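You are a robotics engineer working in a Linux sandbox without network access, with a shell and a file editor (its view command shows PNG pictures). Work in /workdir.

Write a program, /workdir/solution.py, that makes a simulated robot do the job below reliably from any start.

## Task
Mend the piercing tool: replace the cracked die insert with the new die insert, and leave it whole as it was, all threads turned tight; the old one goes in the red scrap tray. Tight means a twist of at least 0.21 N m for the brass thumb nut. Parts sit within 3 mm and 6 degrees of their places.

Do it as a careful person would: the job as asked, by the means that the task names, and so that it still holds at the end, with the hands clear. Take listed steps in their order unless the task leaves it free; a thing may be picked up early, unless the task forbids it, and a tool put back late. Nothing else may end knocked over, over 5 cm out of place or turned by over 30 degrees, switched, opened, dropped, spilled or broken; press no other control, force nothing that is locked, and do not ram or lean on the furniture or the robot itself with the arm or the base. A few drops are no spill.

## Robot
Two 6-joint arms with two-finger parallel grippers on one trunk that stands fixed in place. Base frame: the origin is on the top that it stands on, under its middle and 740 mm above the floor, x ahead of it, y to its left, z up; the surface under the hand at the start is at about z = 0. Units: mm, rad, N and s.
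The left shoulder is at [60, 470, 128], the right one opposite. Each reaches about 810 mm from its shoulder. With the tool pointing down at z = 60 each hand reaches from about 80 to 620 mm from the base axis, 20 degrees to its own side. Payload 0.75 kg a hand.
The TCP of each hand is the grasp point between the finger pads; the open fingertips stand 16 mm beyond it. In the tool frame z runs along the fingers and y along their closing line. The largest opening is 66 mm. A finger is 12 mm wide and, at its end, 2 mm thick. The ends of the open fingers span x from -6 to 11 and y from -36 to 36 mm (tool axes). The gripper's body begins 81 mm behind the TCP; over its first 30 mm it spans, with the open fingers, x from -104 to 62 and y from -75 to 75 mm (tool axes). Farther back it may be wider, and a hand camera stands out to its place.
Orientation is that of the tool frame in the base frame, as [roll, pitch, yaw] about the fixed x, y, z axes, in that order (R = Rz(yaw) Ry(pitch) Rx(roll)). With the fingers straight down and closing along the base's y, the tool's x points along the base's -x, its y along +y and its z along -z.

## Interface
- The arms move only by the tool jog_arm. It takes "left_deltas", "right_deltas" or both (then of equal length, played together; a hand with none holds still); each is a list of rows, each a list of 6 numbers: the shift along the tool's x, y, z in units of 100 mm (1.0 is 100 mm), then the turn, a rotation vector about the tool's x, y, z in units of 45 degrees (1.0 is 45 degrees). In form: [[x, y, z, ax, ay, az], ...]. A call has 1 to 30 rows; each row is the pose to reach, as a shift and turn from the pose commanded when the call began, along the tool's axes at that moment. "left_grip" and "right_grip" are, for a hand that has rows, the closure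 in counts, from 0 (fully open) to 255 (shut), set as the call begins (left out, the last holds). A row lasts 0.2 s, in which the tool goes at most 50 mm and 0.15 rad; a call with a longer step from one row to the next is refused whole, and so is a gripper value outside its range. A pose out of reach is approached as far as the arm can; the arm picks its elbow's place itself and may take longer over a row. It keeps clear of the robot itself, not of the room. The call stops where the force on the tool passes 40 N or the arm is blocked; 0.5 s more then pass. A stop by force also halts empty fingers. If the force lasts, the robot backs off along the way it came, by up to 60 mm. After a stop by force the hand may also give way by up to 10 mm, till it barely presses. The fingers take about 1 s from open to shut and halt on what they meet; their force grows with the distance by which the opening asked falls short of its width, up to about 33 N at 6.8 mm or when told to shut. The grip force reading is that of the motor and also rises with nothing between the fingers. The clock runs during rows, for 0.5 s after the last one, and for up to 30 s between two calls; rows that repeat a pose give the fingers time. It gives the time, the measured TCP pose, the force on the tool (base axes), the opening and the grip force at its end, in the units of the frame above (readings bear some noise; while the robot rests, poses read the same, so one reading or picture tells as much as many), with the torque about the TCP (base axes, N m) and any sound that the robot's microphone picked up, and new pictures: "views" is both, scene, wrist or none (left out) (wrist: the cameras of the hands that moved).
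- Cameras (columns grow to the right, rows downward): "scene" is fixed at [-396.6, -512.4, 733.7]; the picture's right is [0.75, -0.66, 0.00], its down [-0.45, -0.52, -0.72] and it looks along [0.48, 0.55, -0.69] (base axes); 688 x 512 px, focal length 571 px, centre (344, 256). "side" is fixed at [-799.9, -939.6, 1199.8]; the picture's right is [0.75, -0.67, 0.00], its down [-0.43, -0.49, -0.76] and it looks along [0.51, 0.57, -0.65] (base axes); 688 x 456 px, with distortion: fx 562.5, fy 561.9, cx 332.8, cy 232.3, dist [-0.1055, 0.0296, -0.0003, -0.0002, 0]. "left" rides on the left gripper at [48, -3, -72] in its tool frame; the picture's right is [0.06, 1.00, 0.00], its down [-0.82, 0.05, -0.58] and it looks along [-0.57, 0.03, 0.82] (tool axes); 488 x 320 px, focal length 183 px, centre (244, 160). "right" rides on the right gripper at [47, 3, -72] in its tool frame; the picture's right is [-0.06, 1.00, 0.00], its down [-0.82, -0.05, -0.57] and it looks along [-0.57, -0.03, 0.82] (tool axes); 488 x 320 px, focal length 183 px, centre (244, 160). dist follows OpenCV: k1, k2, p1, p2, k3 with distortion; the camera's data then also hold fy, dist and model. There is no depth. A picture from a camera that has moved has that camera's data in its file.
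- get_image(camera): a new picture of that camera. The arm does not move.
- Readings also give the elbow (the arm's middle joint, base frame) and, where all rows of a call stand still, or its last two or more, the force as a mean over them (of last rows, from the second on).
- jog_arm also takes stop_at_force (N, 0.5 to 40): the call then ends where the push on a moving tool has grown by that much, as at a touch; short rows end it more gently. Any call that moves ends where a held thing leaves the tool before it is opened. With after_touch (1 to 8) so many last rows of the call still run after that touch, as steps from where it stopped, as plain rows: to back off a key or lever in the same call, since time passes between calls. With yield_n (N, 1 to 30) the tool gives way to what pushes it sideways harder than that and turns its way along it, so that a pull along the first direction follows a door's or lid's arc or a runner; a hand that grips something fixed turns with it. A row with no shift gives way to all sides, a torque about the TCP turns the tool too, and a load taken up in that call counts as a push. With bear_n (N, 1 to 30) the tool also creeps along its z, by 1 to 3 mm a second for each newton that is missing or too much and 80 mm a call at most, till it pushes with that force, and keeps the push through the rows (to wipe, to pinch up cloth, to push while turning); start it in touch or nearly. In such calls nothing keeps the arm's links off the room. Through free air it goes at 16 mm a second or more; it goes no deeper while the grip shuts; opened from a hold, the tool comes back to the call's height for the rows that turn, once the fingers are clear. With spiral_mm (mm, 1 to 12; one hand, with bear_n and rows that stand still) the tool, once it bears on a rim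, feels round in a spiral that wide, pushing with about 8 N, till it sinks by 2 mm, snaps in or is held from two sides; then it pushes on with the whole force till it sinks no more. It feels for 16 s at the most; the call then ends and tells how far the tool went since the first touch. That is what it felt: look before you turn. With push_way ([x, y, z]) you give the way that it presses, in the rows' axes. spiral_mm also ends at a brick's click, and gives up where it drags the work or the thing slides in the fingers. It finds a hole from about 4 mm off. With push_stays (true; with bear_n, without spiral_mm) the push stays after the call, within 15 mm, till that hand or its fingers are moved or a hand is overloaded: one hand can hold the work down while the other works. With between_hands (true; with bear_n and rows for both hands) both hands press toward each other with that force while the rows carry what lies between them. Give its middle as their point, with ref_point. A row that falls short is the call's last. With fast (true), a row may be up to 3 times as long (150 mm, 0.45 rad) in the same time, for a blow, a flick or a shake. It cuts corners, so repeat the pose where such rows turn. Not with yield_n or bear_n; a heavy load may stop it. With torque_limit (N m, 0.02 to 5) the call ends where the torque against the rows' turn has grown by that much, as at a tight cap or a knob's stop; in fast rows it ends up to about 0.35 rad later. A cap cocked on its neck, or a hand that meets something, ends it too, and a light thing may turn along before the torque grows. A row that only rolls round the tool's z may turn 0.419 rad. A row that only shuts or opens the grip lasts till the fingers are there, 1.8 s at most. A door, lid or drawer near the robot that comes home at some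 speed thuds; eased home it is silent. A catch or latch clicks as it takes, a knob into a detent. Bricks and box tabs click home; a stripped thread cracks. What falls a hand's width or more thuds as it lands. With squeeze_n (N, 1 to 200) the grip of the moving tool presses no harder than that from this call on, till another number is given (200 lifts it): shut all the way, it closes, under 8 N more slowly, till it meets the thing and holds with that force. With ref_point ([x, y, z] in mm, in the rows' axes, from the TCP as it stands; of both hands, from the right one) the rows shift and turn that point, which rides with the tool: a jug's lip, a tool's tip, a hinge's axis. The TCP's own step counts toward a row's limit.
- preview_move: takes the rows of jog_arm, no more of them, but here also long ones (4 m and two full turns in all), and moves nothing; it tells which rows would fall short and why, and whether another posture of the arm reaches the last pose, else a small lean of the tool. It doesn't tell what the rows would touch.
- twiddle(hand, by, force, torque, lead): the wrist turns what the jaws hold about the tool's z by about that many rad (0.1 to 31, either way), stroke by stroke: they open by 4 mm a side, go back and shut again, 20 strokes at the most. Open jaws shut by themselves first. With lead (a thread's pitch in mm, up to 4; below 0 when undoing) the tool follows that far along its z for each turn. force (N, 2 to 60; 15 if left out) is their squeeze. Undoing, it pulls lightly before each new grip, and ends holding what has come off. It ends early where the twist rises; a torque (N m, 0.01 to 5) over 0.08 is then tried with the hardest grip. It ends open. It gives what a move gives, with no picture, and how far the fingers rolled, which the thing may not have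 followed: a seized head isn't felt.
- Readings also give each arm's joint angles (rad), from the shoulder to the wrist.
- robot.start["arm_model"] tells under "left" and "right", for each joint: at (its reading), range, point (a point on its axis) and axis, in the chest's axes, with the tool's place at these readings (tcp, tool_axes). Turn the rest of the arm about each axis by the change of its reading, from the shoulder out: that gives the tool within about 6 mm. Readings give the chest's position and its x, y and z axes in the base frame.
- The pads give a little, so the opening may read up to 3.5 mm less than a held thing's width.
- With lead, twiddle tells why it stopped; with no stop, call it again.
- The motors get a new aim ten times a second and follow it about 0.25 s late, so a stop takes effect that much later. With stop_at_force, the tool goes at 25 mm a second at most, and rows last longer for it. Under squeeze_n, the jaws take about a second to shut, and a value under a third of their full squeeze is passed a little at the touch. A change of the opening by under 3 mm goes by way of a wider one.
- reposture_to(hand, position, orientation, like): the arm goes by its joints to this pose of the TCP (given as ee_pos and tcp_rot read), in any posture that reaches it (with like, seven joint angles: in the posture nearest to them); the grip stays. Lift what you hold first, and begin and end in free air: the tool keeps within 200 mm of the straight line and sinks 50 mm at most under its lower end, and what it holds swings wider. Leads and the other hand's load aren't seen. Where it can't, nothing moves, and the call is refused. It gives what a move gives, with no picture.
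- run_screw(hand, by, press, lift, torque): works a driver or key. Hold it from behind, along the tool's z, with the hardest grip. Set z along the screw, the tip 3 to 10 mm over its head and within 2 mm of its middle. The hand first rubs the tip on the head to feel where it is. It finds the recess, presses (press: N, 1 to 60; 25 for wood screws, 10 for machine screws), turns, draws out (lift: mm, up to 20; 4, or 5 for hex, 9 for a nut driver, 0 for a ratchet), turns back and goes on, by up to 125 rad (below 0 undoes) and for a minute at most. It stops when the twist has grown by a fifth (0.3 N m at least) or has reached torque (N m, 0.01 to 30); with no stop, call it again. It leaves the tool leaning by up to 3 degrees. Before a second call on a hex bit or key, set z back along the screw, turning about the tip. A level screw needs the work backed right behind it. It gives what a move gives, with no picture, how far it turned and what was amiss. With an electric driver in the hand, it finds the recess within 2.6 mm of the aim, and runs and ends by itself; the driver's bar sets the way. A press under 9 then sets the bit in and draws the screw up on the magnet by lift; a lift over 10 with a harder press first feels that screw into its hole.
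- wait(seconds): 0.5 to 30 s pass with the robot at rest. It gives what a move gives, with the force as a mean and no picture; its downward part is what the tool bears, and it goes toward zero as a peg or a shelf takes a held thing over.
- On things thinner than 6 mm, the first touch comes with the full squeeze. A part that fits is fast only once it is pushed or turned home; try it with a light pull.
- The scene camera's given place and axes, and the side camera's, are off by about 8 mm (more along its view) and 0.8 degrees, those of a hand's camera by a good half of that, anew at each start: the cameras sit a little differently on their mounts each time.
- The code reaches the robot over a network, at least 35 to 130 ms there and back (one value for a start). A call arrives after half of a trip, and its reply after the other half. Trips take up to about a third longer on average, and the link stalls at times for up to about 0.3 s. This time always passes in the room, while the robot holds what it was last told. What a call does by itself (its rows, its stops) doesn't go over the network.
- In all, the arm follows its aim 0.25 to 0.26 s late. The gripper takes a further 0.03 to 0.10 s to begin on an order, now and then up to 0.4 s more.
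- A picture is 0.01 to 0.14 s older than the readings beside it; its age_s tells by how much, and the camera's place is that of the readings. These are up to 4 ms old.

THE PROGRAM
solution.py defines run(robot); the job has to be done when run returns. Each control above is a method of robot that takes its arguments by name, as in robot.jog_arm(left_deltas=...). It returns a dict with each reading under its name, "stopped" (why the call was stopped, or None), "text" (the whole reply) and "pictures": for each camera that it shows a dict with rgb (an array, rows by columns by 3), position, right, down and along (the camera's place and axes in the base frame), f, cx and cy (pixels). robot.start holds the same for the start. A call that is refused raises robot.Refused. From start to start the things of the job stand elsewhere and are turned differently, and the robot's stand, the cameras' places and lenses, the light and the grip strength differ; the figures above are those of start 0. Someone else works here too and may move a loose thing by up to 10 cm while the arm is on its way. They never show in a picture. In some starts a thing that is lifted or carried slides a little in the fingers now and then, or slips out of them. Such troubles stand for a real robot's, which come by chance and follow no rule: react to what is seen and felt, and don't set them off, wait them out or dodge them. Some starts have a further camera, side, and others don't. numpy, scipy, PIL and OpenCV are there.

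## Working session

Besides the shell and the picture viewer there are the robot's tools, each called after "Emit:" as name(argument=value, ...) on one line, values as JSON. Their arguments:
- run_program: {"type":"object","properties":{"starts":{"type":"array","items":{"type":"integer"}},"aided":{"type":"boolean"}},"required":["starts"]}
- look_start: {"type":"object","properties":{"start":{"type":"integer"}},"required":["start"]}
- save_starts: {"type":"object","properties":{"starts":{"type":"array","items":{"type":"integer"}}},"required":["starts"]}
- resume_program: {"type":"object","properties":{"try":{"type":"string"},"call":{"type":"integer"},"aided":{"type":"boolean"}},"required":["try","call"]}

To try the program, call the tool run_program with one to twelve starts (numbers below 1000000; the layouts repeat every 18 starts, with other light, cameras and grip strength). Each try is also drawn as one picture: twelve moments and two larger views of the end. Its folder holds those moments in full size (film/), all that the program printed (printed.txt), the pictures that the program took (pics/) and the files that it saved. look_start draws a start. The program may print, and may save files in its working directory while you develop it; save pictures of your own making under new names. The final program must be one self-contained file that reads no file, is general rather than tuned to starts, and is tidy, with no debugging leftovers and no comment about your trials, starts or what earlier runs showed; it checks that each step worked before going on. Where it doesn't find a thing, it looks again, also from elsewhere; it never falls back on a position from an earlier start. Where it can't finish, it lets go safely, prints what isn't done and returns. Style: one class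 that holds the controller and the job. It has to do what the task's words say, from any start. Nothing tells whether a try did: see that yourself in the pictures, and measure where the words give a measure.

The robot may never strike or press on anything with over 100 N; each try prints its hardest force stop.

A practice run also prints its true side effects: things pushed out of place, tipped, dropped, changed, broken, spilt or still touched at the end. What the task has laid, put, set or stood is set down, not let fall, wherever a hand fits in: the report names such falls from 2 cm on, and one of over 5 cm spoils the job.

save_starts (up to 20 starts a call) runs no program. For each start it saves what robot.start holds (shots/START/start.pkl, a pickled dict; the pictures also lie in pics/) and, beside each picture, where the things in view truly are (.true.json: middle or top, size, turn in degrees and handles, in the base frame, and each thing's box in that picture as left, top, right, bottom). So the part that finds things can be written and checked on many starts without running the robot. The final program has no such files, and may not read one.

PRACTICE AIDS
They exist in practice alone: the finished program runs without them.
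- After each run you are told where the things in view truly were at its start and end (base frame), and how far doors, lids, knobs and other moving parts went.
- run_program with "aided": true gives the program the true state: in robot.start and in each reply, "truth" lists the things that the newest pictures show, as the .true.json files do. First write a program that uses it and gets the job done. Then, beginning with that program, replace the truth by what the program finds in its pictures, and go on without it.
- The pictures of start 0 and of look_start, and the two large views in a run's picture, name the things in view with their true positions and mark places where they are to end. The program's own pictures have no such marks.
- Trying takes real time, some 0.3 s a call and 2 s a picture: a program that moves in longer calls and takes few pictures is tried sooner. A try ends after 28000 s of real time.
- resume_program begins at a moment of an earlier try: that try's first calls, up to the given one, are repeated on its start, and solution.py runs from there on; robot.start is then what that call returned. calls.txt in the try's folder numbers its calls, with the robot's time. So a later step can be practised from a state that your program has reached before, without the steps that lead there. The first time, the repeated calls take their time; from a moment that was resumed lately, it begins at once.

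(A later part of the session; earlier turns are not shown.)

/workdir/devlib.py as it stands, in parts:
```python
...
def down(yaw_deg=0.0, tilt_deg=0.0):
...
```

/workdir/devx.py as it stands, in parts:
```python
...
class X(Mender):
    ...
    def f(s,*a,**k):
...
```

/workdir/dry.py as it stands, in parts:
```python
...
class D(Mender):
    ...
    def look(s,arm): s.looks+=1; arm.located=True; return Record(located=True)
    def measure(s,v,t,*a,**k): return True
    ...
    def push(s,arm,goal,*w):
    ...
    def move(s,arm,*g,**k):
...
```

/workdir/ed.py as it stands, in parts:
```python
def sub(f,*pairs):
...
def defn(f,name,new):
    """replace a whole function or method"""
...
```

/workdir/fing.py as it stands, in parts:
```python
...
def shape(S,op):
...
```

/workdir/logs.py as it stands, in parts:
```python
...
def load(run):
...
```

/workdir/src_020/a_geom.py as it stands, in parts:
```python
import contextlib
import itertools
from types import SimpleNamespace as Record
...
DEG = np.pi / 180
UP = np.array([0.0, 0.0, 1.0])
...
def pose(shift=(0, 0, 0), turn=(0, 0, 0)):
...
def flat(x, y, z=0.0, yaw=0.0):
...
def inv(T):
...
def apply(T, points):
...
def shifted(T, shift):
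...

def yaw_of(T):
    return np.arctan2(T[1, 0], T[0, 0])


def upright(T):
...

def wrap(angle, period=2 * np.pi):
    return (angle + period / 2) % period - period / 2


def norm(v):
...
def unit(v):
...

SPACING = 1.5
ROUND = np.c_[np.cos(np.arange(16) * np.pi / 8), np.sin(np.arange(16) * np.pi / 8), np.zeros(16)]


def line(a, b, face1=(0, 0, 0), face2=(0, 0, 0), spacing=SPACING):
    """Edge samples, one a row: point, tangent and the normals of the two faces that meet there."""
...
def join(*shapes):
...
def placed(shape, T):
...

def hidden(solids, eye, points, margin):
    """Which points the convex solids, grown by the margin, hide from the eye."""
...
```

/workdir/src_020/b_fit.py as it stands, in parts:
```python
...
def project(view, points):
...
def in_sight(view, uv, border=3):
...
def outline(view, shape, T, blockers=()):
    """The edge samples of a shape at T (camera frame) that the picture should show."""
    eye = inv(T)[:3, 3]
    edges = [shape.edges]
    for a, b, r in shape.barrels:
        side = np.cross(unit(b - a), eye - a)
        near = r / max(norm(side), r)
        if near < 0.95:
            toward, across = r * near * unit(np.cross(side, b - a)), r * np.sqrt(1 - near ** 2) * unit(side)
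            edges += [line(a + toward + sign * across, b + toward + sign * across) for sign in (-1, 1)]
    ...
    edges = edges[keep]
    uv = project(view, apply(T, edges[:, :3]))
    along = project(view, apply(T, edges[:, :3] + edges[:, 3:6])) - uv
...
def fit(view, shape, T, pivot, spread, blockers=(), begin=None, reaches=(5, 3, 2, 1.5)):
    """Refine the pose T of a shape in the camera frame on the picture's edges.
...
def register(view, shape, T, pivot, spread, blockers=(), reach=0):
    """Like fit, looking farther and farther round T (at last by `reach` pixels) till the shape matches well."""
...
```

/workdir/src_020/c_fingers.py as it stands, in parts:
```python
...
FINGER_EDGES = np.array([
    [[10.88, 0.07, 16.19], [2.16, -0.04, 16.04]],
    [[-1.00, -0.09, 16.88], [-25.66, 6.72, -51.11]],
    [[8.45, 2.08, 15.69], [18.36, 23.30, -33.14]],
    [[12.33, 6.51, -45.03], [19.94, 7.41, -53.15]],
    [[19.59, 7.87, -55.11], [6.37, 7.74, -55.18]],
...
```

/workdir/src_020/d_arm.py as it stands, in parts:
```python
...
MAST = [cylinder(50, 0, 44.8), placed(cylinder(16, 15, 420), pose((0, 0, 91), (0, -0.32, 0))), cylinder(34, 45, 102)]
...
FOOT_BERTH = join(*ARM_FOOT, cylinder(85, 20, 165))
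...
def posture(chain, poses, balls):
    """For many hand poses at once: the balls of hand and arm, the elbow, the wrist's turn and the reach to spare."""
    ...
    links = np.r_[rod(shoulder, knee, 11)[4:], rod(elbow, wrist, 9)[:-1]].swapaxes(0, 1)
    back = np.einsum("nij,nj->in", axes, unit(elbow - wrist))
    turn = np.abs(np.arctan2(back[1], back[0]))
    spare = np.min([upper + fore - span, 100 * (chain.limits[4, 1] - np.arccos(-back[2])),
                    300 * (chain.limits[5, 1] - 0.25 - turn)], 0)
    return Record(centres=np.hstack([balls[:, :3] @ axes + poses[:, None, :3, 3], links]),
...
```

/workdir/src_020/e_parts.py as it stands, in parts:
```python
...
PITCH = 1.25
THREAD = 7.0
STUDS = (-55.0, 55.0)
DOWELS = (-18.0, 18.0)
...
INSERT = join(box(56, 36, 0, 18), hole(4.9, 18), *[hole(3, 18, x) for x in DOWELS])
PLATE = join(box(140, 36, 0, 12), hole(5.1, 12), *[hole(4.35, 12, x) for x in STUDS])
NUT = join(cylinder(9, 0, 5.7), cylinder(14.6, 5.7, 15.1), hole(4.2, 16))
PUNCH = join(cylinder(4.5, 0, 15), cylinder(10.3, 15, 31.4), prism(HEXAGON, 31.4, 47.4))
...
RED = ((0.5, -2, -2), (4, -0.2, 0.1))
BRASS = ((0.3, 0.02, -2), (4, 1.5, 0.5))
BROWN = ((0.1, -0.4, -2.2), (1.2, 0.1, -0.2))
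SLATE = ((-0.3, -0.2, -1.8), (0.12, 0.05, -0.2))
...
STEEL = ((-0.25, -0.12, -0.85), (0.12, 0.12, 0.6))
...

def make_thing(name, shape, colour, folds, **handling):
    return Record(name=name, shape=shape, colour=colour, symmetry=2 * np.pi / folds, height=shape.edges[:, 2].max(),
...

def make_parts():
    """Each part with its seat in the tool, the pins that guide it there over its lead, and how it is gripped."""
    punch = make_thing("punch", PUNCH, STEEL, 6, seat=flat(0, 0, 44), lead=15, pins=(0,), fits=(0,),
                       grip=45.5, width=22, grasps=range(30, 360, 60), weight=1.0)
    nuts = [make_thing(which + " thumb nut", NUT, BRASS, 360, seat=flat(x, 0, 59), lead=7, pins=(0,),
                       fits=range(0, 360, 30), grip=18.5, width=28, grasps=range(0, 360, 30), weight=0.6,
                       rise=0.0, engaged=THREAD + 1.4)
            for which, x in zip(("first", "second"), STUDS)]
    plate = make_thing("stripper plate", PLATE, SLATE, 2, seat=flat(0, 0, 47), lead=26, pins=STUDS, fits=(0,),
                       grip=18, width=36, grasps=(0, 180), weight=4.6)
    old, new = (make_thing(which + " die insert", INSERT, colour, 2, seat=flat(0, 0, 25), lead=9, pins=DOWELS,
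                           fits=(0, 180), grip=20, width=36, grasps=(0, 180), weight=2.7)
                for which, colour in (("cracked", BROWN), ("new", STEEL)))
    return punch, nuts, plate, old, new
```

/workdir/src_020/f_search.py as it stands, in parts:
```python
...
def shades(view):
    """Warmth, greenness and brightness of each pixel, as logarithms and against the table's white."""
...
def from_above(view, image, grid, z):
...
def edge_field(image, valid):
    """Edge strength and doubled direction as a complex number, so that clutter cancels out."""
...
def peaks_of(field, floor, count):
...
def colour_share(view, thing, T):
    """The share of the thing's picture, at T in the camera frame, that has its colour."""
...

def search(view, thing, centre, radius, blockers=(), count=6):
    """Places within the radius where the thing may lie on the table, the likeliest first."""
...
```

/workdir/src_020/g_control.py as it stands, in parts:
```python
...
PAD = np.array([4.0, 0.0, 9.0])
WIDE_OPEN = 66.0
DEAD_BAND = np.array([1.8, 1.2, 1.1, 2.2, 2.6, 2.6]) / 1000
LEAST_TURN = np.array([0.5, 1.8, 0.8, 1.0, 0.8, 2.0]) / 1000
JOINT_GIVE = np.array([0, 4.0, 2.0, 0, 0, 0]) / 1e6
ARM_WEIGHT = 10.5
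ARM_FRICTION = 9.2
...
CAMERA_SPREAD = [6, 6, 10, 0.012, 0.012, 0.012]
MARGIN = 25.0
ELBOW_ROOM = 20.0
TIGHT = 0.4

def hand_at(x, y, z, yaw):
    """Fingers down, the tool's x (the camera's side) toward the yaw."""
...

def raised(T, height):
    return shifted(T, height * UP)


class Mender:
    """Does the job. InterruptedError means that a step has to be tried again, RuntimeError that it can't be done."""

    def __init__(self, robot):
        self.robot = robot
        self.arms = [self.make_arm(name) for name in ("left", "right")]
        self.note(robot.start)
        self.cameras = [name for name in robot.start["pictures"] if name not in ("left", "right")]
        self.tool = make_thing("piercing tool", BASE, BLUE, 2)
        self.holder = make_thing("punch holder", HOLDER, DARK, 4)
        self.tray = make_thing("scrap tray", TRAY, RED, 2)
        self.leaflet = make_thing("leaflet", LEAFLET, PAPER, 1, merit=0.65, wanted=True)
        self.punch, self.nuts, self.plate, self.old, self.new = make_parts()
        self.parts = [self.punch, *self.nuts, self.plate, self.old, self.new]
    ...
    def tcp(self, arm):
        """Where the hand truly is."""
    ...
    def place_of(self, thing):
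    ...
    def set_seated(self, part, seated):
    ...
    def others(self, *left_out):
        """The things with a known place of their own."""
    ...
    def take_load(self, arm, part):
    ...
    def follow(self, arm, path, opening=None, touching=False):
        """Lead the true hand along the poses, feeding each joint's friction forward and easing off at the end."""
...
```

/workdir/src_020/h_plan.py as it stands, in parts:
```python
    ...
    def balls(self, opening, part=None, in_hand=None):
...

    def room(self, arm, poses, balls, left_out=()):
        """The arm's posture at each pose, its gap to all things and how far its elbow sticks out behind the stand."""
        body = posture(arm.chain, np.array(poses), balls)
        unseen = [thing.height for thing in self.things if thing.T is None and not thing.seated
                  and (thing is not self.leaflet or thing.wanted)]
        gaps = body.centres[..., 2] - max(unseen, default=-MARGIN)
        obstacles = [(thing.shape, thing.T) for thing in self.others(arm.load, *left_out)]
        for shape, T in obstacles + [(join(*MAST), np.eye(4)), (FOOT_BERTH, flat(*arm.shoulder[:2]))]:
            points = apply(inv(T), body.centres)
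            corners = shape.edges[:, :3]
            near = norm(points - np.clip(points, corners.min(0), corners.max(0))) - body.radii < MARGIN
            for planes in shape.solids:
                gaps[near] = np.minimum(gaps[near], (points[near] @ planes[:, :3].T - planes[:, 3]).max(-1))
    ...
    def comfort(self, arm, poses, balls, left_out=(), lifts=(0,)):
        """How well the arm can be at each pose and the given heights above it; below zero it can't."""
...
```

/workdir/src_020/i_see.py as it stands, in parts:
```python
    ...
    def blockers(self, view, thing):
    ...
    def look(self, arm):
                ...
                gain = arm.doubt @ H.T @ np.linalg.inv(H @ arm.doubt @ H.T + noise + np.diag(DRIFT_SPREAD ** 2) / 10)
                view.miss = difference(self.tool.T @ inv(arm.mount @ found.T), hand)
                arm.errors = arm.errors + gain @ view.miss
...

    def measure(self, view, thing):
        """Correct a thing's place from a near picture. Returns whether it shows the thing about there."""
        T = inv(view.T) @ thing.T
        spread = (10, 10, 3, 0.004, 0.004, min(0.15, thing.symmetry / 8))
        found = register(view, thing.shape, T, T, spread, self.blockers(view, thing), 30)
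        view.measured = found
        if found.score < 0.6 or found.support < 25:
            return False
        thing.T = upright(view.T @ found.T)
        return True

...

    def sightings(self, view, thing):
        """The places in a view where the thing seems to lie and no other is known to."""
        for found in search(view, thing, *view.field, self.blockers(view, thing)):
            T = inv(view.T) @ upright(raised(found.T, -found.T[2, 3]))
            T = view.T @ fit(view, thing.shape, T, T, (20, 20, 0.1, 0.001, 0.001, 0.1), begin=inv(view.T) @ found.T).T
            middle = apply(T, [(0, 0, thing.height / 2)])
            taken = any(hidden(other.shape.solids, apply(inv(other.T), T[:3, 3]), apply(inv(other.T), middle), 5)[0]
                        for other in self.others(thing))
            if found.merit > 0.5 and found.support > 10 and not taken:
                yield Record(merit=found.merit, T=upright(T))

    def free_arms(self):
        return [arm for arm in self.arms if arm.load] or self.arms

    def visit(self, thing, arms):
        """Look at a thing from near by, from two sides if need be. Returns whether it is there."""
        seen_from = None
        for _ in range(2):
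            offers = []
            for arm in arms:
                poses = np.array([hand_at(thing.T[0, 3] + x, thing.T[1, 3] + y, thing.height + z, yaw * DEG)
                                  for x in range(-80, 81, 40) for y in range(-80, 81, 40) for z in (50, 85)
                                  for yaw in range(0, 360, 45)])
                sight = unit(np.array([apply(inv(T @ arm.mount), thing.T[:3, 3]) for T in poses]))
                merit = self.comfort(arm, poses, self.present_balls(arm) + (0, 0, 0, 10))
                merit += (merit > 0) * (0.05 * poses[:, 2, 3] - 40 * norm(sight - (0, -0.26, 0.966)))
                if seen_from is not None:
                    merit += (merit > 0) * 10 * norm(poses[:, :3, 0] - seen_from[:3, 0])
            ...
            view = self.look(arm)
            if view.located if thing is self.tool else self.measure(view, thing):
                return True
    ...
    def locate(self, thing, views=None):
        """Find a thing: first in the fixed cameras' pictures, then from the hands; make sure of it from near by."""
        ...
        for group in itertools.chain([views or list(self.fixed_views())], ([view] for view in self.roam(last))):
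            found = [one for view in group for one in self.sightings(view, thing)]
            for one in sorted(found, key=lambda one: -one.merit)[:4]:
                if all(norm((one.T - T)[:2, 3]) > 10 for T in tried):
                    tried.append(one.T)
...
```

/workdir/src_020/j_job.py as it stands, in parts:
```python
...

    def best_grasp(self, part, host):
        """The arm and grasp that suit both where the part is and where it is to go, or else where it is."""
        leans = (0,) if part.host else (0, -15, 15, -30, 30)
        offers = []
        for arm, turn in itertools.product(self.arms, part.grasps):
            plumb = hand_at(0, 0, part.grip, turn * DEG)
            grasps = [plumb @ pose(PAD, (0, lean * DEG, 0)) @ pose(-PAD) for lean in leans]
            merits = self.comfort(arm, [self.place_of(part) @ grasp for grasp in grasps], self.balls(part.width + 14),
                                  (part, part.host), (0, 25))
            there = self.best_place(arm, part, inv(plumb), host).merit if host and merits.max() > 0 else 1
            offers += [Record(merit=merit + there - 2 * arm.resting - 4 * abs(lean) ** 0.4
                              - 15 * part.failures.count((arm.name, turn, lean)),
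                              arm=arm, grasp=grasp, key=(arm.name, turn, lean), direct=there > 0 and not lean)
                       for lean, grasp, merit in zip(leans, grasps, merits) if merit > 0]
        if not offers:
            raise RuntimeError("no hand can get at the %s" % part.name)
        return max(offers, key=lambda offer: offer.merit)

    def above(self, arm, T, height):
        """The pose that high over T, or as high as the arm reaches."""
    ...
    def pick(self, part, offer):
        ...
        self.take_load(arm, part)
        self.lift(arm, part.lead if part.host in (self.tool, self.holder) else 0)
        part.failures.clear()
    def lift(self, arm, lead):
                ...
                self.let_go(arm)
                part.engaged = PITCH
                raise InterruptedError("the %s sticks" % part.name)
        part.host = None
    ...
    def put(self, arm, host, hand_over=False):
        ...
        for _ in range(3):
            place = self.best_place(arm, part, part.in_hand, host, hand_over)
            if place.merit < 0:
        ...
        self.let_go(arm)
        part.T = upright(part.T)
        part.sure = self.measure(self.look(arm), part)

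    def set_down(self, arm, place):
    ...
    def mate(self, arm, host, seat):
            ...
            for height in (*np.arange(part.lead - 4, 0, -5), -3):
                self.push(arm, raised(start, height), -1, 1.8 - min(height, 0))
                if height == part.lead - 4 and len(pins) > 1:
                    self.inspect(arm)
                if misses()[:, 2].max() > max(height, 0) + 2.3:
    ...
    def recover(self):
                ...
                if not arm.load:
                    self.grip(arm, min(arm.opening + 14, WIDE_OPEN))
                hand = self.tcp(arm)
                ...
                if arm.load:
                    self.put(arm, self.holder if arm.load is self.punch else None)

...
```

```bash
cd /workdir
cat > e1.py <<'E'
from ed import *
# geometry
sub('a','''def wrap(angle''','''def squared(T, within):
    """The pose with one of its axes set plumb, if that takes no more than the given angle."""
    axis = np.abs(T[2, :3]).argmax()
    turn = Rotation.align_vectors([UP], [T[:3, axis] * T[2, axis]])[0].as_rotvec()
    return nudged(T, np.r_[0, 0, 0, turn]) if norm(turn) < within else T


def wrap(angle''','''def yaw_of(T):''','''def raised(T, height):
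    return shifted(T, height * UP)


def difference(goal, T):
    """Shift and turn, in base axes, that lead from T to the goal."""
    return np.r_[goal[:3, 3] - T[:3, 3], Rotation.from_matrix(goal[:3, :3] @ T[:3, :3].T).as_rotvec()]


def nudged(T, change):
    """The pose T after a shift and a turn about its origin, both in base axes."""
    out = pose(turn=change[3:]) @ T
    out[:3, 3] = T[:3, 3] + change[:3]
    return out


def yaw_of(T):''','''def hidden(solids''','''def grounded(shape, turn):
    """The pose in which a shape, so turned, lies on the plane z = 0 with its middle over the origin."""
    points = apply(pose(turn=turn), shape.edges[:, :3])
    return pose(-points.min(0) - np.ptp(points, axis=0) * (0.5, 0.5, 0), turn)


def clearance(shape, T, centres, radii=0):
    """The gaps, up to MARGIN, between balls and a shape at T."""
    points, corners = apply(inv(T), centres), shape.edges[:, :3]
    near = norm(points - np.clip(points, corners.min(0), corners.max(0))) - radii < MARGIN
    gaps = np.full(near.shape, np.inf)
    gaps[near] = np.min([(points[near] @ planes[:, :3].T - planes[:, 3]).max(-1) for planes in shape.solids], 0)
    return np.minimum(gaps - radii, MARGIN)


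def hidden(solids''','SPACING = 1.5\n','SPACING = 1.5\nMARGIN = 25.0\n')
defn('a','squared','''def squared(T, within):
    """The pose with one of its axes set plumb, if that takes no more than the given angle."""
    axis = np.abs(T[2, :3]).argmax()
    hinge = np.cross(T[:3, axis] * np.sign(T[2, axis]), UP)
    angle = np.arcsin(norm(hinge))
    return nudged(T, np.r_[0, 0, 0, angle * unit(hinge)]) if angle < within else T''')
s=open('src/a_geom.py').read().rstrip('\n')+'''


def contour(shape, eye):
    """The edge samples that a shape shows to the eye, with the sides of its round bodies."""
    edges = [shape.edges]
    for a, b, r in shape.barrels:
        side = np.cross(unit(b - a), eye - a)
        near = r / max(norm(side), r)
        if near < 0.95:
            toward, across = r * near * unit(np.cross(side, b - a)), r * np.sqrt(1 - near ** 2) * unit(side)
            edges += [line(a + toward + sign * across, b + toward + sign * across) for sign in (-1, 1)]
    edges = np.vstack(edges)
    return edges[~hidden(shape.solids, eye, edges[:, :3], -0.05)]


'''
open('src/a_geom.py','w').write(s)
s=open('src/b_fit.py').read()
a=s.index('    eye = inv(T)[:3, 3]\n    edges = [shape.edges]'); b=s.index('    uv = project(view, apply(T, edges[:, :3]))')
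open('src/b_fit.py','w').write(s[:a]+'''    eye = inv(T)[:3, 3]
    edges = contour(shape, eye)
    points = apply(T, edges[:, :3])
    edges = edges[(points[:, 2] > 8) & in_sight(view, project(view, points))]
    for other, at in blockers:
        edges = edges[~hidden(other.solids, inv(at)[:3, 3], apply(inv(at) @ T, edges[:, :3]), 1.0)]
'''+s[b:])
defn('d','difference',''); defn('d','nudged',''); defn('g','raised','')
sub('g','MARGIN = 25.0\n','')
sub('d','''    back = np.einsum("nij,nj->in", axes, unit(elbow - wrist))
''','''    along = unit(wrist - elbow)
    back = np.einsum("nij,nj->in", axes, -along)
    bend = (axes[:, 2] * np.cross(np.cross(UP, out), along)).sum(1)
''','''                    300 * (chain.limits[5, 1] - 0.25 - turn)], 0)''','''                    300 * (chain.limits[5, 1] - 0.25 - turn), 600 * (bend - 0.1), -600 * (axes[:, 2, 2] + 0.53)], 0)''')
# parts
defn('e','make_thing','''def make_thing(name, shape, colour, folds, tilts=(), **handling):
    """Tilts (degrees about x and y) are the ways it may lie after a fall, other than upright."""
    return Record(name=name, shape=shape, colour=colour, symmetry=2 * np.pi / folds, height=shape.edges[:, 2].max(),
                  stances=[grounded(shape, np.r_[tilt, 0] * DEG) for tilt in ((0, 0), *tilts)],
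                  T=None, sure=False, seated=False, fallen=False, host=None, failures=[], **handling)''')
defn('e','make_parts','''def make_parts():
    """Each part with its seat in the tool, the pins that guide it there over its lead, and how it is gripped."""
    toppled, propped = [(0, 90), (0, 180)], [(0, 15), (0, 30)]
    punch = make_thing("punch", PUNCH, RED, 6, toppled, seat=flat(0, 0, 44), lead=15, pins=(0,), fits=(0,),
                       grip=45.5, grasps=range(30, 360, 60), weight=1.0)
    nuts = [make_thing(which + " thumb nut", NUT, BRASS, 360, toppled + [(0, 40)], seat=flat(x, 0, 59), lead=7,
                       pins=(0,), fits=range(0, 360, 30), grip=18.5, grasps=range(0, 360, 30), weight=0.6,
                       rise=0.0, engaged=THREAD + 1.4)
            for which, x in zip(("first", "second"), STUDS)]
    plate = make_thing("stripper plate", PLATE, SLATE, 2, propped, seat=flat(0, 0, 47), lead=26, pins=STUDS, fits=(0,),
                       grip=18, grasps=(0, 180), weight=4.6)
    old, new = (make_thing(which + " die insert", INSERT, colour, 2, propped + [(90, 0)], seat=flat(0, 0, 25), lead=9,
                           pins=DOWELS, fits=(0, 180), grip=20, grasps=(0, 180), weight=2.7)
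                for which, colour in (("cracked", BROWN), ("new", STEEL)))
    return punch, nuts, plate, old, new''')
E
python3 e1.py; cat t14.py; cat dry.py; grep -n "width" src/[g-j]*.py
```

```text
from shotlib import *
import time,sys
from multiprocessing import Pool
cv2.setNumThreads(1)
TOOL=join(BASE,moved(INSERT,0,25),moved(PLATE,0,47),*[moved(NUT,x,59) for x in STUDS],moved(PUNCH,0,44))
TH=dict(tool=Record(shape=TOOL,symmetry=np.pi,colour=BLUE),tray=Record(shape=TRAY,symmetry=np.pi,colour=RED),holder=Record(shape=HOLDER,symmetry=np.pi/2,colour=DARK),new=Record(shape=INSERT,symmetry=np.pi,colour=STEEL))
def job(n):
    s=start(n); t=truth(n); o=''
    for c in sys.argv[1:]:
        v=make_view(s['pictures'][c]); o+='%2d %s'%(n,c[:2]); t0=time.time()
        for k,th in TH.items():
            R=search(v,th,(200,0),480); d=[norm((f.T-t[k])[:2,3]) for f in R]; good=[i for i,x in enumerate(d) if x<55]; bad=[f.merit for f,x in zip(R,d) if x>=55]
            o+=' | '+k[:2]+(' %2.0f %.2f t%.2f'%(d[good[0]],R[good[0]].merit,R[good[0]].tint) if good else ' --           ')+' f%.2f'%max(bad+[0])+('!' if not good or good[0] else ' ')
        o+=' %.1fs\n'%(time.time()-t0)
    return o
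print(''.join(Pool(2).map(job,range(36))))
from shotlib import *
import sys,time
from multiprocessing import Pool
cv2.setNumThreads(1)
class Fake:
    class Refused(Exception): pass
    def __init__(s,n):
        s.start=start(n); s.r=dict(s.start); s.ch={h:make_chain(s.start,h) for h in('left','right')}; s.cmd={h:readpose(s.start,h) for h in s.ch}; s.q={h:s.ch[h].at.copy() for h in s.ch}; s.calls=0; s.rows=0; s.elb={h:0 for h in s.ch}
    def jog_arm(s,**k):
        h='left' if 'left_deltas' in k else 'right'; s.calls+=1; prev=s.cmd[h]; assert len(k[h+'_deltas'])<=30
        for row in np.array(k[h+'_deltas'])*ROW_UNITS:
            c=s.cmd[h]@pose(row[:3],row[3:]); d=six(inv(prev)@c); prev=c; s.rows+=1
            assert norm(d[:3])<50 and (norm(d[3:])<.15 or norm(d[3:5])<1e-6 and abs(d[5])<.419),d
            qc=solve_joints(s.ch[h],c,s.q[h]); assert qc is not None
            assert (qc>s.ch[h].limits[:,0]).all() and (qc<s.ch[h].limits[:,1]).all(),qc
            a=s.m.arms[h=='right']; g=s.m.give(a,qc); qc=qc+g.sag; s.q[h]=np.clip(s.q[h],qc-g.band,qc+g.band); s.elb[h]=max(s.elb[h],abs(forward(s.ch[h],s.q[h])[2][2,1]))
        s.cmd[h]=c; T=forward(s.ch[h],s.q[h])[0]; r=s.r; r['text']=''
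        r[h+'_ee_pos']=T[:3,3]; r[h+'_tcp_rot']=Rotation.from_matrix(T[:3,:3]).as_euler('xyz'); r[h+'_joint angles']=np.insert(s.q[h],2,0); r[h+'_moment']=[0,0,.5]
        if h+'_grip' in k: r[h+'_opening']=max(66*(1-k[h+'_grip']/255),s.m.cur.width-1)
        r['stopped']='snug' if k.get('torque_limit',9)<1 and s.m.h<.5 else None
        return r
class D(Mender):
    cur=Record(width=0); looks=0
    def look(s,arm): s.looks+=1; arm.located=True; return Record(located=True)
    def measure(s,v,t,*a,**k): return True
    def inspect(s,arm,*a,**k): return s.look(arm)
    def gauge_nut(s,arm,nut): s.looks+=1; s.cur=nut; s.h=nut.rise; nut.T=s.tool.T@raised(nut.seat,s.h)
    def pick(s,part,o): s.cur=part; s.o+=' '+o.arm.name[0].upper()+':'+part.name[:3]+('/%d'%o.key[2] if o.key[2] else ''); super().pick(part,o)
    def set_down(s,arm,T): s.o+='(%.0f,%.0f)'%tuple((inv(s.tool.T)@T)[:2,3]); s.move(arm,T@inv(arm.load.in_hand))
    def push(s,arm,goal,*w):
        if (goal@arm.load.in_hand)[2,3]>s.floor: return super().push(arm,goal,*w)
        s.move(arm,raised(goal,3)); return 0
    floor=-9
    def mate(s,arm,host,seat): s.floor=(host.T@seat)[2,3]-1; super().mate(arm,host,seat); s.floor=-9
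    def move(s,arm,*g,**k):
        P=s.path(arm,[s.tcp(arm),*g],10)
        if k.get('step',8)>=12: b=s.room(arm,P,s.present_balls(arm)); s.gap=min(s.gap,b.gap.min())
        b=s.room(arm,P,s.present_balls(arm),[t for t in s.things if t is not s.leaflet]); s.lgap=min(s.lgap,b.gap.min())
        super().move(arm,*g,**k)
    def survey(s):
        t=s.t; s.gap=s.lgap=99; s.o=''
        for k in t: getattr(s,k).T=t[k]; getattr(s,k).sure=True
        for a in s.arms: s.rest(a)
        for k in (s.tool,s.tray,s.holder,s.new): assert s.visit(k,s.arms),k.name
        for p in s.parts: p.sure=True
def job(n):
    r=Fake(n); m=r.m=D(r); r.cmd={a.name:m.commanded(a) for a in m.arms}; m.t=truth(n); t0=time.time()
    if 'leaflet' not in m.t: m.t['leaflet']=flat(-190,5,0,95*DEG) if n%18==1 else flat(-202,42,0,101*DEG)
    m.work(); return '%2d calls %d rows %d looks %d gap %.0f %.0f elb %.0f %.0f %.0fs'%(n,r.calls,r.rows,m.looks,m.gap,m.lgap,*r.elb.values(),time.time()-t0)+m.o
if __name__=='__main__':
    N=[int(a) for a in sys.argv[1:]] or range(18)
    for o in (Pool(2).imap if len(N)>1 else map)(job,N): print(o)
src/g_control.py:181:        if part and arm.opening < part.width / 2:
src/j_job.py:20:        balls = self.balls(part.width + 14, part, in_hand)
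src/j_job.py:38:            merits = self.comfort(arm, [self.place_of(part) @ grasp for grasp in grasps], self.balls(part.width + 14),
src/j_job.py:62:                self.move(arm, raised(before @ grasp, height), opening=part.width + 14)
src/j_job.py:76:        if abs(arm.opening + 1 - part.width) > 3.5:
src/j_job.py:102:        self.grip(arm, part.width + 14)
src/j_job.py:207:            merit = self.comfort(arm, [self.at_nut(arm, nut, 0, turn) for turn in turns], self.balls(nut.width + 14),
src/j_job.py:237:        self.move(arm, self.at_nut(arm, nut, nut.rise + 5, first), step=6, opening=nut.width + 14)
src/j_job.py:252:            self.grip(arm, nut.width + 14)
```

```bash
cd /workdir; cat > e2.py <<'E'
from ed import *
defn('f','search','''def search(view, thing, stance, centre, radius, blockers=(), count=6):
    """Places within the radius where the thing may lie in the given stance."""
    shape = placed(thing.shape, stance)
    size, distance = norm(shape.edges[:, :2]).max(), norm(view.T[:3, 3] - (*centre, 0))
    cell = max(size / 30, radius / 250, 0.7 * distance / view.f)
    pad = int(size / cell) + 2
    steps = np.arange(-int(radius / cell) - pad, int(radius / cell) + pad + 1) * cell
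    grid, span = np.meshgrid(centre[0] + steps, centre[1] + steps), len(steps) - 2 * pad
    image = cv2.GaussianBlur(view.image, (0, 0), 0.4 * cell * view.f / distance)
    layer = functools.cache(lambda z: edge_field(*from_above(view, image, grid, z)))
    best, best_yaw = np.zeros((span, span), np.float32), np.zeros((span, span))
    for yaw in np.arange(0, thing.symmetry if abs(stance[2, 0]) < 0.1 else 2 * np.pi, 2.5 * cell / size):
        seen = contour(shape, apply(inv(flat(*centre, 0, yaw)), view.T[:3, 3]))
        seen = seen[np.abs(seen[:, 5]) < 0.9][::1 + len(seen) // 160]
        spots = (apply(flat(0, 0, 0, yaw), seen[:, :3])[:, :2] / cell).round().astype(int) + pad
        total = np.zeros_like(best)
        for (col, row), z, slant in zip(spots, seen[:, 2].round(), 2 * (np.arctan2(seen[:, 4], seen[:, 3]) + yaw)):
            for field, weight in zip(layer(z), (np.cos(slant), np.sin(slant))):
                total -= np.float32(weight / len(seen)) * field[row:row + span, col:col + span]
        best_yaw[total > best] = yaw
        best = np.maximum(best, total)
    tint, valid = from_above(view, cv2.inRange(shades(view), *thing.colour), grid, np.median(shape.edges[:, 2]))
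    tint = cv2.blur(np.float32(tint > 0) * valid, (pad, pad)) / (cv2.blur(np.float32(valid), (pad, pad)) + 0.01)
    best *= np.minimum(tint / 0.3, 1)[pad:-pad, pad:-pad]
    for row, col in peaks_of(best, 0.03, count):
        T = inv(view.T) @ flat(grid[0][0, col + pad], grid[1][row + pad, 0], 0, best_yaw[row, col]) @ stance
        found = fit(view, thing.shape, T, T, (8, 8, 0.012 * norm(T[:3, 3]), *leeway(thing, 0.012)), blockers)
        found.merit = found.score * min(colour_share(view, thing, found.T) / 0.35, 1)
        found.T = view.T @ found.T
        yield found''')
sub('f','def search(view','''def leeway(thing, tilt):
    """How far a thing may be turned from where it is thought to be."""
    return *[0.15 if thing.fallen else tilt] * 2, min(0.15, thing.symmetry / 8)


def search(view''')
sub('a','import itertools','import functools\nimport itertools')
sub('g','''        if part and arm.opening < part.width / 2:
            self.take_load(arm, None)
            part.sure = False
''','''        if part and arm.opening < 12:
            self.take_load(arm, None)
            part.sure, part.fallen = False, True
''','TIGHT = 0.4','PLAY = 14.0\nNUT_OPENING = 42.0\nTIGHT = 0.4','''class Mender''','''def width_in(part, in_hand):
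    """A part's width along the fingers' closing line."""
    return np.ptp(apply(in_hand, part.shape.edges[:, :3])[:, 1])


def grasp_on(part, T, turn, lean):
    """The hand's pose on a part that lies at T, turned and leant by so many degrees, the fingertips off the ground."""
    hand = T @ hand_at(0, 0, part.grip, turn * DEG) @ pose(PAD, (0, lean * DEG, 0)) @ pose(-PAD)
    spare = apply(hand, FINGER_EDGES[0])[:, 2].min() - apply(T, part.shape.edges[:, :3])[:, 2].min()
    return inv(T) @ raised(hand, max(1.5 - spare, 0))


class Mender''','WIDE_OPEN = 66.0\n','''WIDE_OPEN = 66.0
# A part picked up at a righting lean can be set down a quarter turn nearer to upright.
RIGHTING_LEANS = (40, -50, 130, -140)
LEANS = RIGHTING_LEANS + tuple(side + lean for side in (0, 90, -90, 180) for lean in (0, -15, 15, -30, 30))
''')
defn('g','push','''    def push(self, arm, goal, way, within, wiggles=(1.4,)):
        """Go up (way 1) or down (-1) to a goal that may lie beyond a touch; where the hand sticks, wiggle it lightly.

        Returns by how much it falls short."""
        self.move(arm, goal, step=2, touching=True)
        for radius in wiggles:
            short = way * (goal - self.tcp(arm))[2, 3]
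            if short > within:
                eased = raised(goal, way * min(3.2 - short, 0) * (way < 0))
                self.follow(arm, [shifted(eased, radius * side) for side in ROUND] + [goal], touching=True)
        return way * (goal - self.tcp(arm))[2, 3]''')
defn('h','room','''    def room(self, arm, poses, balls, left_out=()):
        """The arm's posture at each pose, its gap to all things and how far its elbow sticks out behind the stand."""
        body = posture(arm.chain, np.array(poses), balls)
        unseen = [thing.height for thing in self.things if thing.T is None and not thing.seated
                  and (thing is not self.leaflet or thing.wanted)]
        ground = max(unseen) if unseen else np.where(body.radii > 20, 0, -np.inf)
        obstacles = [(thing.shape, thing.T) for thing in self.others(arm.load, *left_out)]
        obstacles += [(join(*MAST), np.eye(4)), (FOOT_BERTH, flat(*arm.shoulder[:2]))]
        gaps = [clearance(shape, T, body.centres, body.radii) for shape, T in obstacles]
        body.gap = np.min(gaps + [body.centres[..., 2] - body.radii - ground], (0, 2))
        body.behind = np.maximum(np.abs(body.elbow[:, 1]) - abs(arm.shoulder[1]) - ELBOW_ROOM, 0)
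        return body''')
defn('i','measure','''    def measure(self, view, thing):
        """Correct a thing's place from a near picture. Returns whether it shows the thing about there."""
        T = inv(view.T) @ thing.T
        spread = (10, 10, 8 if thing.fallen else 3, *leeway(thing, 0.004))
        found = register(view, thing.shape, T, T, spread, self.blockers(view, thing), 30)
        view.measured = found
        if found.score < 0.6 or found.support < 25:
            return False
        thing.T = squared(view.T @ found.T, 8 * DEG)
        return True''')
defn('i','sightings','''    def sightings(self, view, thing):
        """The places in a view where the thing seems to stand on the table and no other is known to."""
        for found in search(view, thing, np.eye(4), *view.field, self.blockers(view, thing)):
            T = inv(view.T) @ upright(raised(found.T, -found.T[2, 3]))
            T = view.T @ fit(view, thing.shape, T, T, (20, 20, 0.1, 0.001, 0.001, 0.1), begin=inv(view.T) @ found.T).T
            middle = apply(T, [(0, 0, thing.height / 2)])
            taken = any(clearance(other.shape, other.T, middle) < 5 for other in self.others(thing))
            if found.merit > 0.5 and found.support > 10 and not taken:
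                yield Record(merit=found.merit, T=upright(T))

    def traces(self, view, part, near):
        """The places in a view where a fallen part seems to lie: any way up, on the table or on something near by."""
        for stance, z in itertools.product(part.stances, (0, 22, 44, 66)):
            field = (near[:2, 3], 110) if z else view.field
            for found in search(view, part, raised(stance, z), *field, self.blockers(view, part), 3):
                points = apply(found.T, part.shape.edges[:, :3])
                gaps = np.min([points[:, 2]] + [clearance(one.shape, one.T, points) for one in self.others(part)], 0)
                least, low, high = np.percentile(gaps, (0, 25, 75))
                if found.merit > 0.5 and found.support > 10 and least < 6 and low > -5 and high > 4:
                    yield found

    def recognise(self, view, part):
        """Tell from a near picture how a fallen part lies. Returns whether it shows the part."""
        clear = [found for found in self.traces(view, part, part.T) if found.merit > 0.65 and found.support > 30]
        if clear:
            part.T = squared(max(clear, key=lambda found: found.merit * found.support ** 0.3).T, 8 * DEG)
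        return bool(clear)''')
sub('i','thing.T[1, 3] + y, thing.height + z, yaw * DEG)','thing.T[1, 3] + y, top + z, yaw * DEG)',
'''        seen_from = None
''','''        seen_from, top = None, apply(thing.T, thing.shape.edges[:, :3])[:, 2].max()
        check = self.recognise if thing.fallen else self.measure
''','else self.measure(view, thing):','else check(view, thing):',
'''            found = [one for view in group for one in self.sightings(view, thing)]
''','''            found = [one for view in group
                     for one in (self.traces(view, thing, last) if thing.fallen else self.sightings(view, thing))]
''')
defn('j','places','''    def best_place(self, arm, part, in_hand, host):
        """The best of the poses in which a part may be put on a host, and the length of its lead there."""
        if host is self.tool:
            seat = raised(part.seat, THREAD * (part.shape is NUT))
            places = [host.T @ seat @ flat(0, 0, 0, turn * DEG) for turn in part.fits]
        elif host is self.holder:
            places = [host.T @ flat(0, 0, 5, turn * DEG) for turn in range(0, 360, 30)]
        else:
            places = [host.T @ flat(x, 0, 4, turn * DEG) for x in (0, -20, 20) for turn in range(0, 360, 45)]
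        lead = 0 if host is self.tray else part.lead
        merit = self.comfort(arm, places @ inv(in_hand), self.balls(width_in(part, in_hand) + PLAY, part, in_hand),
                             (part, host), (0, max(lead + 10, 25) if lead else 40))
        return Record(merit=merit.max(), T=places[merit.argmax()], lead=lead)

    def best_spot(self, arm, hand_over):
        """The best free spot on the table for the load, as near to upright as it can be set down."""
        part, in_hand = arm.load, arm.load.in_hand
        opening, turn = width_in(part, in_hand) + PLAY, np.arctan2(in_hand[1, 0], -in_hand[1, 1]) / DEG
        spots = self.tool.T @ [flat(x, y, 0, yaw * DEG) for x in range(-150, 151, 25) for y in range(-135, 136, 15)
                               for yaw in range(0, 360, 90) if abs(x) > 110 or abs(y) > 70]
        for tilt in (0, 90, -90, 180)[part is self.punch:]:
            places = spots @ grounded(part.shape, -tilt * DEG * in_hand[1, :3])
            merit = self.comfort(arm, places @ inv(in_hand), self.balls(opening, part, in_hand), (part,), (0, 40))
            if merit.max() > 0:
                places, merit = places[merit > 0], merit[merit > 0]
                leans = [lean for lean in RIGHTING_LEANS if 0 < abs(tilt) - abs(lean) < 60] or [0]
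                grasps = [grasp_on(part, places[0], turn + half, lean) for half in (0, 180) for lean in leans]
                ahead = [np.max([self.comfort(other, places @ grasp, self.balls(opening), (part,), (0, 40))
                                 for grasp in grasps], 0) for other in self.arms if hand_over]
                merit = np.mean([merit, *ahead], 0) - 0.08 * norm((places - self.tool.T @ part.seat)[:, :2, 3])
                return Record(merit=merit.max(), T=places[merit.argmax()], lead=0)
        return Record(merit=-1)

    def XX(self):
        pass''')
s=open('src/j_job.py').read(); a=s.index('    def XX'); b=s.index('    def best_grasp'); open('src/j_job.py','w').write(s[:a]+s[b:])
defn('j','best_grasp','''    def best_grasp(self, part, host):
        """The arm and grasp that suit both where the part is and where it is to go, or else where it is."""
        T, offers = self.place_of(part), []
        turns, leans = (part.grasps, (0,)) if part.host else (sorted({0, 90, 180, 270, *part.grasps}), LEANS)
        for arm, turn in itertools.product(self.arms, turns):
            plumb = inv(grasp_on(part, np.eye(4), turn, 0))
            width = width_in(part, plumb)
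            there = self.best_place(arm, part, plumb, host).merit if host else 1
            for lean in leans:
                grasp, key = grasp_on(part, T, turn, lean), (arm.name, turn, lean)
                merit = self.comfort(arm, [T @ grasp], self.balls(width + PLAY), (part, part.host), (0, 25))[0]
                cost = (2 * arm.resting + 15 * part.failures.count(key) + 20 * (turn not in part.grasps)
                        + 4 * abs(wrap(lean, 90)) ** 0.4 + 50 * ((abs(lean) + 35) // 90) + 200 * abs(T @ grasp)[2, 1])
                if merit > 0 and width < WIDE_OPEN - 8:
                    offers.append(Record(merit=merit + there - cost, arm=arm, grasp=grasp, width=width, key=key,
                                         direct=there > 0 and not lean and turn in part.grasps))
        if not offers:
            raise RuntimeError("no hand can get at the %s" % part.name)
        return max(offers, key=lambda offer: offer.merit)''')
sub('j','opening=part.width + 14)\n            view','opening=offer.width + PLAY)\n            view',
'''        if abs(arm.opening + 1 - part.width) > 3.5:
            part.sure = False
''','''        if abs(arm.opening + 1 - offer.width) > 4:
            part.sure, part.fallen = part.seated, not part.seated
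''','part.lead if part.host in (self.tool, self.holder) else 0','part.lead if part.T[2, 3] > 20 or part.host is self.holder else 0',
'                part.engaged = PITCH\n','                part.engaged = PITCH * (part.host is self.tool)\n',
'self.grip(arm, part.width + 14)','self.grip(arm, arm.opening + PLAY)',
'self.balls(nut.width + 14)','self.balls(NUT_OPENING)','opening=nut.width + 14','opening=NUT_OPENING','self.grip(arm, nut.width + 14)','self.grip(arm, NUT_OPENING)',
'place = self.best_place(arm, part, part.in_hand, host, hand_over)','place = self.best_place(arm, part, part.in_hand, host) if host else self.best_spot(arm, hand_over)',
'''        part.T = upright(part.T)
        part.sure = self.measure(self.look(arm), part)
''','''        part.T = squared(part.T, 1)
        part.fallen = part.T[2, 2] < 0.5
        if not self.measure(self.look(arm), part):
            part.sure, part.fallen = False, True

    def park(self, arm):
        """Put the load where it can be grasped anew."""
        part = arm.load
        stands = part is self.punch and self.best_place(arm, part, part.in_hand, self.holder).merit > 0
        self.put(arm, self.holder if stands else None, True)
''','self.put(arm, self.holder if arm.load is self.punch else None)','self.park(arm)',
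'min(arm.opening + 14, WIDE_OPEN)','arm.opening + PLAY',
'''                self.push(arm, raised(start, height), -1, 1.8 - min(height, 0))
                if height == part.lead - 4 and len(pins) > 1:
''','''                entering = height == part.lead - 4
                self.push(arm, raised(start, height), -1, 1.8 - min(height, 0), (1.4,) if entering else (1.4, 2.2, 2.2))
                if entering and len(pins) > 1:
''')
defn('j','bring','''    def find_again(self, part):
        self.locate(part)
        part.host = None
        if part.T[2, 2] > 0.99:
            if norm((part.T - self.tool.T @ part.seat)[:2, 3]) < 4:
                part.host = self.tool
            elif (np.abs(apply(inv(self.tray.T), part.T[:3, 3])) < (72, 52, 10)).all():
                part.host = self.tray
        part.engaged = PITCH * (part.host is self.tool)

    def bring(self, part, host):
        """Take a part to a host, or to the table; where no grasp will do for both ends, grasp it anew on the way."""
        for _ in range(6):
            if not part.sure:
                self.find_again(part)
            if part.host is host is self.tray:
                return
            if part.shape is NUT and part.engaged > 0:
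                self.screw(part, -1)
            offer = self.best_grasp(part, self.holder if part is self.punch and part.fallen else host)
            self.pick(part, offer)
            if offer.direct:
                self.put(offer.arm, host)
            else:
                self.park(offer.arm)
            if part.sure and not part.fallen and part.host is host:
                self.set_seated(part, host is self.tool and part.shape is not NUT)
                return
        raise InterruptedError("the %s didn't get to its place" % part.name)''')
sub('t14.py',"R=search(v,th,(200,0),480);","th.fallen=False; R=sorted(search(v,th,np.eye(4),(200,0),480),key=lambda f:-f.merit);","' %2.0f %.2f t%.2f'%(d[good[0]],R[good[0]].merit,R[good[0]].tint) if good else ' --           '","' %2.0f %.2f'%(d[good[0]],R[good[0]].merit) if good else ' --     '")
sub('dry.py','s.m.cur.width-1','s.m.w-1','cur=Record(width=0)','w=0','s.cur=nut;','s.w=28;','s.cur=part;','s.w=o.width;',"('/%d'%o.key[2] if o.key[2] else '')","('' if o.direct else '/%d/%d'%o.key[1:])")
E
python3 e2.py && python3 --version && export OMP_NUM_THREADS=1 && time python3 t14.py scene && time python3 dry.py
```

```text
Python 3.13.15
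 0 sc | to 12 0.88 f0.19  | tr 13 0.59 f0.29  | ho 11 0.98 f0.47  | ne  4 0.84 f0.63  5.8s
 1 sc | to 21 0.91 f0.33  | tr 21 0.80 f0.24  | ho 17 0.70 f0.64  | ne 14 1.00 f0.42  5.9s
 2 sc | to 10 0.92 f0.27  | tr 14 0.64 f0.34  | ho  9 0.95 f0.52  | ne 10 0.99 f0.56  5.6s
 3 sc | to 17 0.92 f0.17  | tr 22 0.51 f0.18  | ho 15 0.98 f0.32  | ne 16 0.98 f0.59  6.0s
 4 sc | to 13 0.87 f0.17  | tr  7 0.95 f0.28  | ho 14 1.00 f0.47  | ne 13 0.97 f0.69  6.3s
 5 sc | to 20 0.93 f0.29  | tr 12 0.70 f0.38  | ho --      f0.59! | ne 11 0.96 f0.48  5.7s
 6 sc | to  7 0.89 f0.12  | tr 14 0.94 f0.25  | ho  9 1.00 f0.46  | ne  8 1.00 f0.70  5.5s
 7 sc | to 12 0.90 f0.16  | tr 11 0.53 f0.27  | ho 14 0.99 f0.40  | ne 13 0.85 f0.62  6.3s
 8 sc | to 16 0.78 f0.37  | tr 20 0.83 f0.31  | ho 17 0.95 f0.64  | ne 16 1.00 f0.74  5.9s
 9 sc | to --      f0.20! | tr  9 0.58 f0.50  | ho 15 0.70 f0.65  | ne --      f0.68! 5.7s
10 sc | to 23 0.90 f0.17  | tr 29 0.61 f0.30  | ho 21 0.99 f0.40  | ne 20 0.94 f0.54  6.1s
11 sc | to  9 0.91 f0.21  | tr 13 0.77 f0.29  | ho  8 0.97 f0.52  | ne  7 0.99 f0.55  6.0s
12 sc | to 19 0.86 f0.25  | tr 16 0.53 f0.50  | ho 12 0.97 f0.45  | ne 11 0.98 f0.47  5.5s
13 sc | to 18 0.89 f0.16  | tr 27 0.73 f0.31  | ho 16 0.98 f0.58  | ne 13 0.87 f0.52  5.9s
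14 sc | to 11 0.93 f0.18  | tr 11 0.77 f0.27  | ho 13 0.75 f0.56  | ne 13 1.00 f0.63  6.1s
15 sc | to  6 0.80 f0.10  | tr 11 0.78 f0.25  | ho  8 0.95 f0.45  | ne  4 0.93 f0.59  5.5s
16 sc | to 29 0.89 f0.30  | tr 44 0.59 f0.23  | ho 28 0.97 f0.47  | ne 27 0.98 f0.76  5.6s
17 sc | to 16 0.76 f0.29  | tr 28 0.80 f0.34  | ho 16 0.99 f0.67  | ne 15 0.96 f0.58  5.4s
18 sc | to  5 0.88 f0.18  | tr  5 0.51 f0.35  | ho  8 0.98 f0.38  | ne 12 0.98 f0.60  5.3s
19 sc | to 11 0.87 f0.24  | tr 29 0.19 f0.41! | ho  9 0.96 f0.61  | ne 15 0.95 f0.55  5.6s
20 sc | to  4 0.90 f0.15  | tr  8 0.54 f0.27  | ho  1 0.96 f0.49  | ne  8 0.99 f0.57  4.7s
21 sc | to 12 0.91 f0.30  | tr 19 0.65 f0.33  | ho  9 0.99 f0.56  | ne  7 0.91 f0.63  5.7s
22 sc | to 12 0.81 f0.17  | tr 12 0.60 f0.34  | ho --      f0.57! | ne  9 0.98 f0.54  5.1s
23 sc | to  5 0.90 f0.18  | tr 24 0.74 f0.17  | ho  3 0.97 f0.51  | ne  1 0.94 f0.49  4.8s
24 sc | to 12 0.86 f0.17  | tr  4 0.62 f0.33  | ho 13 0.97 f0.63  | ne  6 0.99 f0.67  5.9s
25 sc | to 15 0.63 f0.20  | tr 27 0.80 f0.21  | ho 15 1.00 f0.54  | ne 11 0.99 f0.56  5.5s
26 sc | to 35 0.27 f0.14  | tr 10 0.82 f0.48  | ho --      f0.66! | ne 18 0.98 f0.65  5.3s
27 sc | to 16 0.74 f0.19  | tr 20 0.91 f0.19  | ho 19 0.98 f0.52  | ne 17 1.00 f0.66  5.6s
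28 sc | to 11 0.80 f0.10  | tr  7 0.83 f0.05  | ho 11 0.98 f0.53  | ne 11 0.81 f0.59  5.4s
29 sc | to 10 0.91 f0.12  | tr 11 0.52 f0.28  | ho  8 0.93 f0.49  | ne  8 0.98 f0.48  6.0s
30 sc | to 21 0.94 f0.20  | tr 15 0.60 f0.30  | ho 12 0.97 f0.43  | ne 11 0.98 f0.62  5.9s
31 sc | to  4 0.87 f0.33  | tr 10 0.75 f0.40  | ho --      f0.65! | ne 15 1.00 f0.69  5.8s
32 sc | to 11 0.93 f0.17  | tr 10 0.79 f0.29  | ho 12 0.97 f0.45  | ne  9 0.97 f0.54  5.6s
33 sc | to 24 0.84 f0.08  | tr 25 0.77 f0.28  | ho 26 0.90 f0.52  | ne 22 0.97 f0.33  5.8s
34 sc | to  8 0.94 f0.15  | tr 18 0.83 f0.31  | ho  7 0.97 f0.46  | ne  7 0.99 f0.56  5.3s
35 sc | to  8 0.89 f0.24  | tr 24 0.77 f0.27  | ho 23 0.61 f0.71! | ne  3 0.97 f0.72  5.1s

 0 calls 417 rows 3591 looks 118 gap 16 7 elb 486 518 20s R:pun L:fir(-75,90) R:sec(150,-45) R:str(25,105) L:cra(-240,0) R:new/0/15(100,-75) R:new R:str L:fir R:sec R:pun
 1 calls 508 rows 3671 looks 134 gap 9 19 elb 517 491 21s L:pun L:fir(-50,-120) L:sec(100,90) L:str(25,-135) R:cra(-240,-0) L:new L:str L:fir L:sec L:pun
 2 calls 403 rows 3493 looks 113 gap 14 13 elb 484 491 23s R:pun L:fir(-75,90) R:sec(100,105) R:str(-125,-90) L:cra(-280,0) R:new R:str R:fir R:sec R:pun
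 3 calls 409 rows 3577 looks 118 gap 14 5 elb 492 491 22s R:pun L:fir(-75,90) R:sec(150,-45) R:str(50,120) L:cra(-240,0) R:new/180/15(0,75) R:new R:str L:fir R:sec R:pun
 4 calls 411 rows 3568 looks 118 gap 13 2 elb 486 492 20s R:pun L:fir(-125,90) R:sec(150,-45) R:str(50,120) L:cra(-240,0) R:new/0/30(0,75) R:new R:str L:fir R:sec R:pun
 5 calls 401 rows 3404 looks 113 gap 14 13 elb 484 491 18s R:pun L:fir(-125,75) R:sec(100,90) R:str(-125,-90) L:cra(-280,0) R:new R:str L:fir R:sec R:pun
 6 calls 396 rows 3447 looks 113 gap 14 17 elb 488 492 21s R:pun L:fir(-75,90) R:sec(150,-45) R:str(50,135) L:cra(-240,0) R:new R:str L:fir R:sec R:pun
 7 calls 405 rows 3559 looks 113 gap 14 8 elb 486 515 21s R:pun L:fir(-100,105) R:sec(150,-45) R:str(150,-120) L:cra(-240,0) R:new R:str L:fir R:sec R:pun
 8 calls 403 rows 3471 looks 113 gap 13 9 elb 486 491 20s R:pun L:fir(-150,-105) R:sec(150,-45) R:str(50,90) L:cra(-240,0) R:new R:str L:fir R:sec R:pun
 9 calls 397 rows 3382 looks 113 gap 14 6 elb 484 493 18s R:pun L:fir(-125,-90) R:sec(150,-60) R:str(75,105) L:cra(-280,0) R:new R:str R:fir R:sec R:pun
10 calls 398 rows 3383 looks 113 gap 14 22 elb 485 493 18s R:pun L:fir(-75,90) R:sec(150,-60) R:str(100,-120) L:cra(-280,0) R:new R:str R:fir R:sec R:pun
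11 calls 403 rows 3390 looks 113 gap 15 15 elb 493 491 19s R:pun L:fir(-125,-90) R:sec(150,-60) R:str(100,-105) L:cra(-280,0) R:new R:str L:fir R:sec R:pun
12 calls 408 rows 3509 looks 113 gap 16 8 elb 486 486 24s R:pun L:fir(-125,75) R:sec(150,-45) R:str(0,90) L:cra(-240,0) R:new R:str L:fir R:sec R:pun
13 calls 401 rows 3447 looks 113 gap 14 20 elb 484 483 19s R:pun L:fir(-125,75) R:sec(100,90) R:str(100,-135) L:cra(-280,0) R:new R:str L:fir R:sec R:pun
14 calls 400 rows 3412 looks 113 gap 15 24 elb 493 478 19s R:pun L:fir(-125,-90) R:sec(100,90) R:str(100,-75) L:cra(-280,0) R:new R:str L:fir R:sec R:pun
15 calls 509 rows 3655 looks 134 gap 10 19 elb 517 491 19s L:pun L:fir(-50,-120) L:sec(75,-90) L:str(125,135) R:cra(-240,-0) L:new L:str L:fir L:sec L:pun
16 calls 403 rows 3359 looks 113 gap 8 8 elb 467 467 20s L:pun R:fir(-125,-90) L:sec(100,-90) L:str(150,-135) R:cra(-240,0) L:new L:str R:fir L:sec L:pun
17 calls 402 rows 3438 looks 113 gap 15 6 elb 484 474 16s R:pun L:fir(-100,105) R:sec(100,90) R:str(0,120) L:cra(-280,0) R:new R:str L:fir R:sec R:pun
real	1m52.851s
user	3m17.561s
sys	0m3.066s

real	2m59.614s
user	5m50.340s
sys	0m0.651s
```

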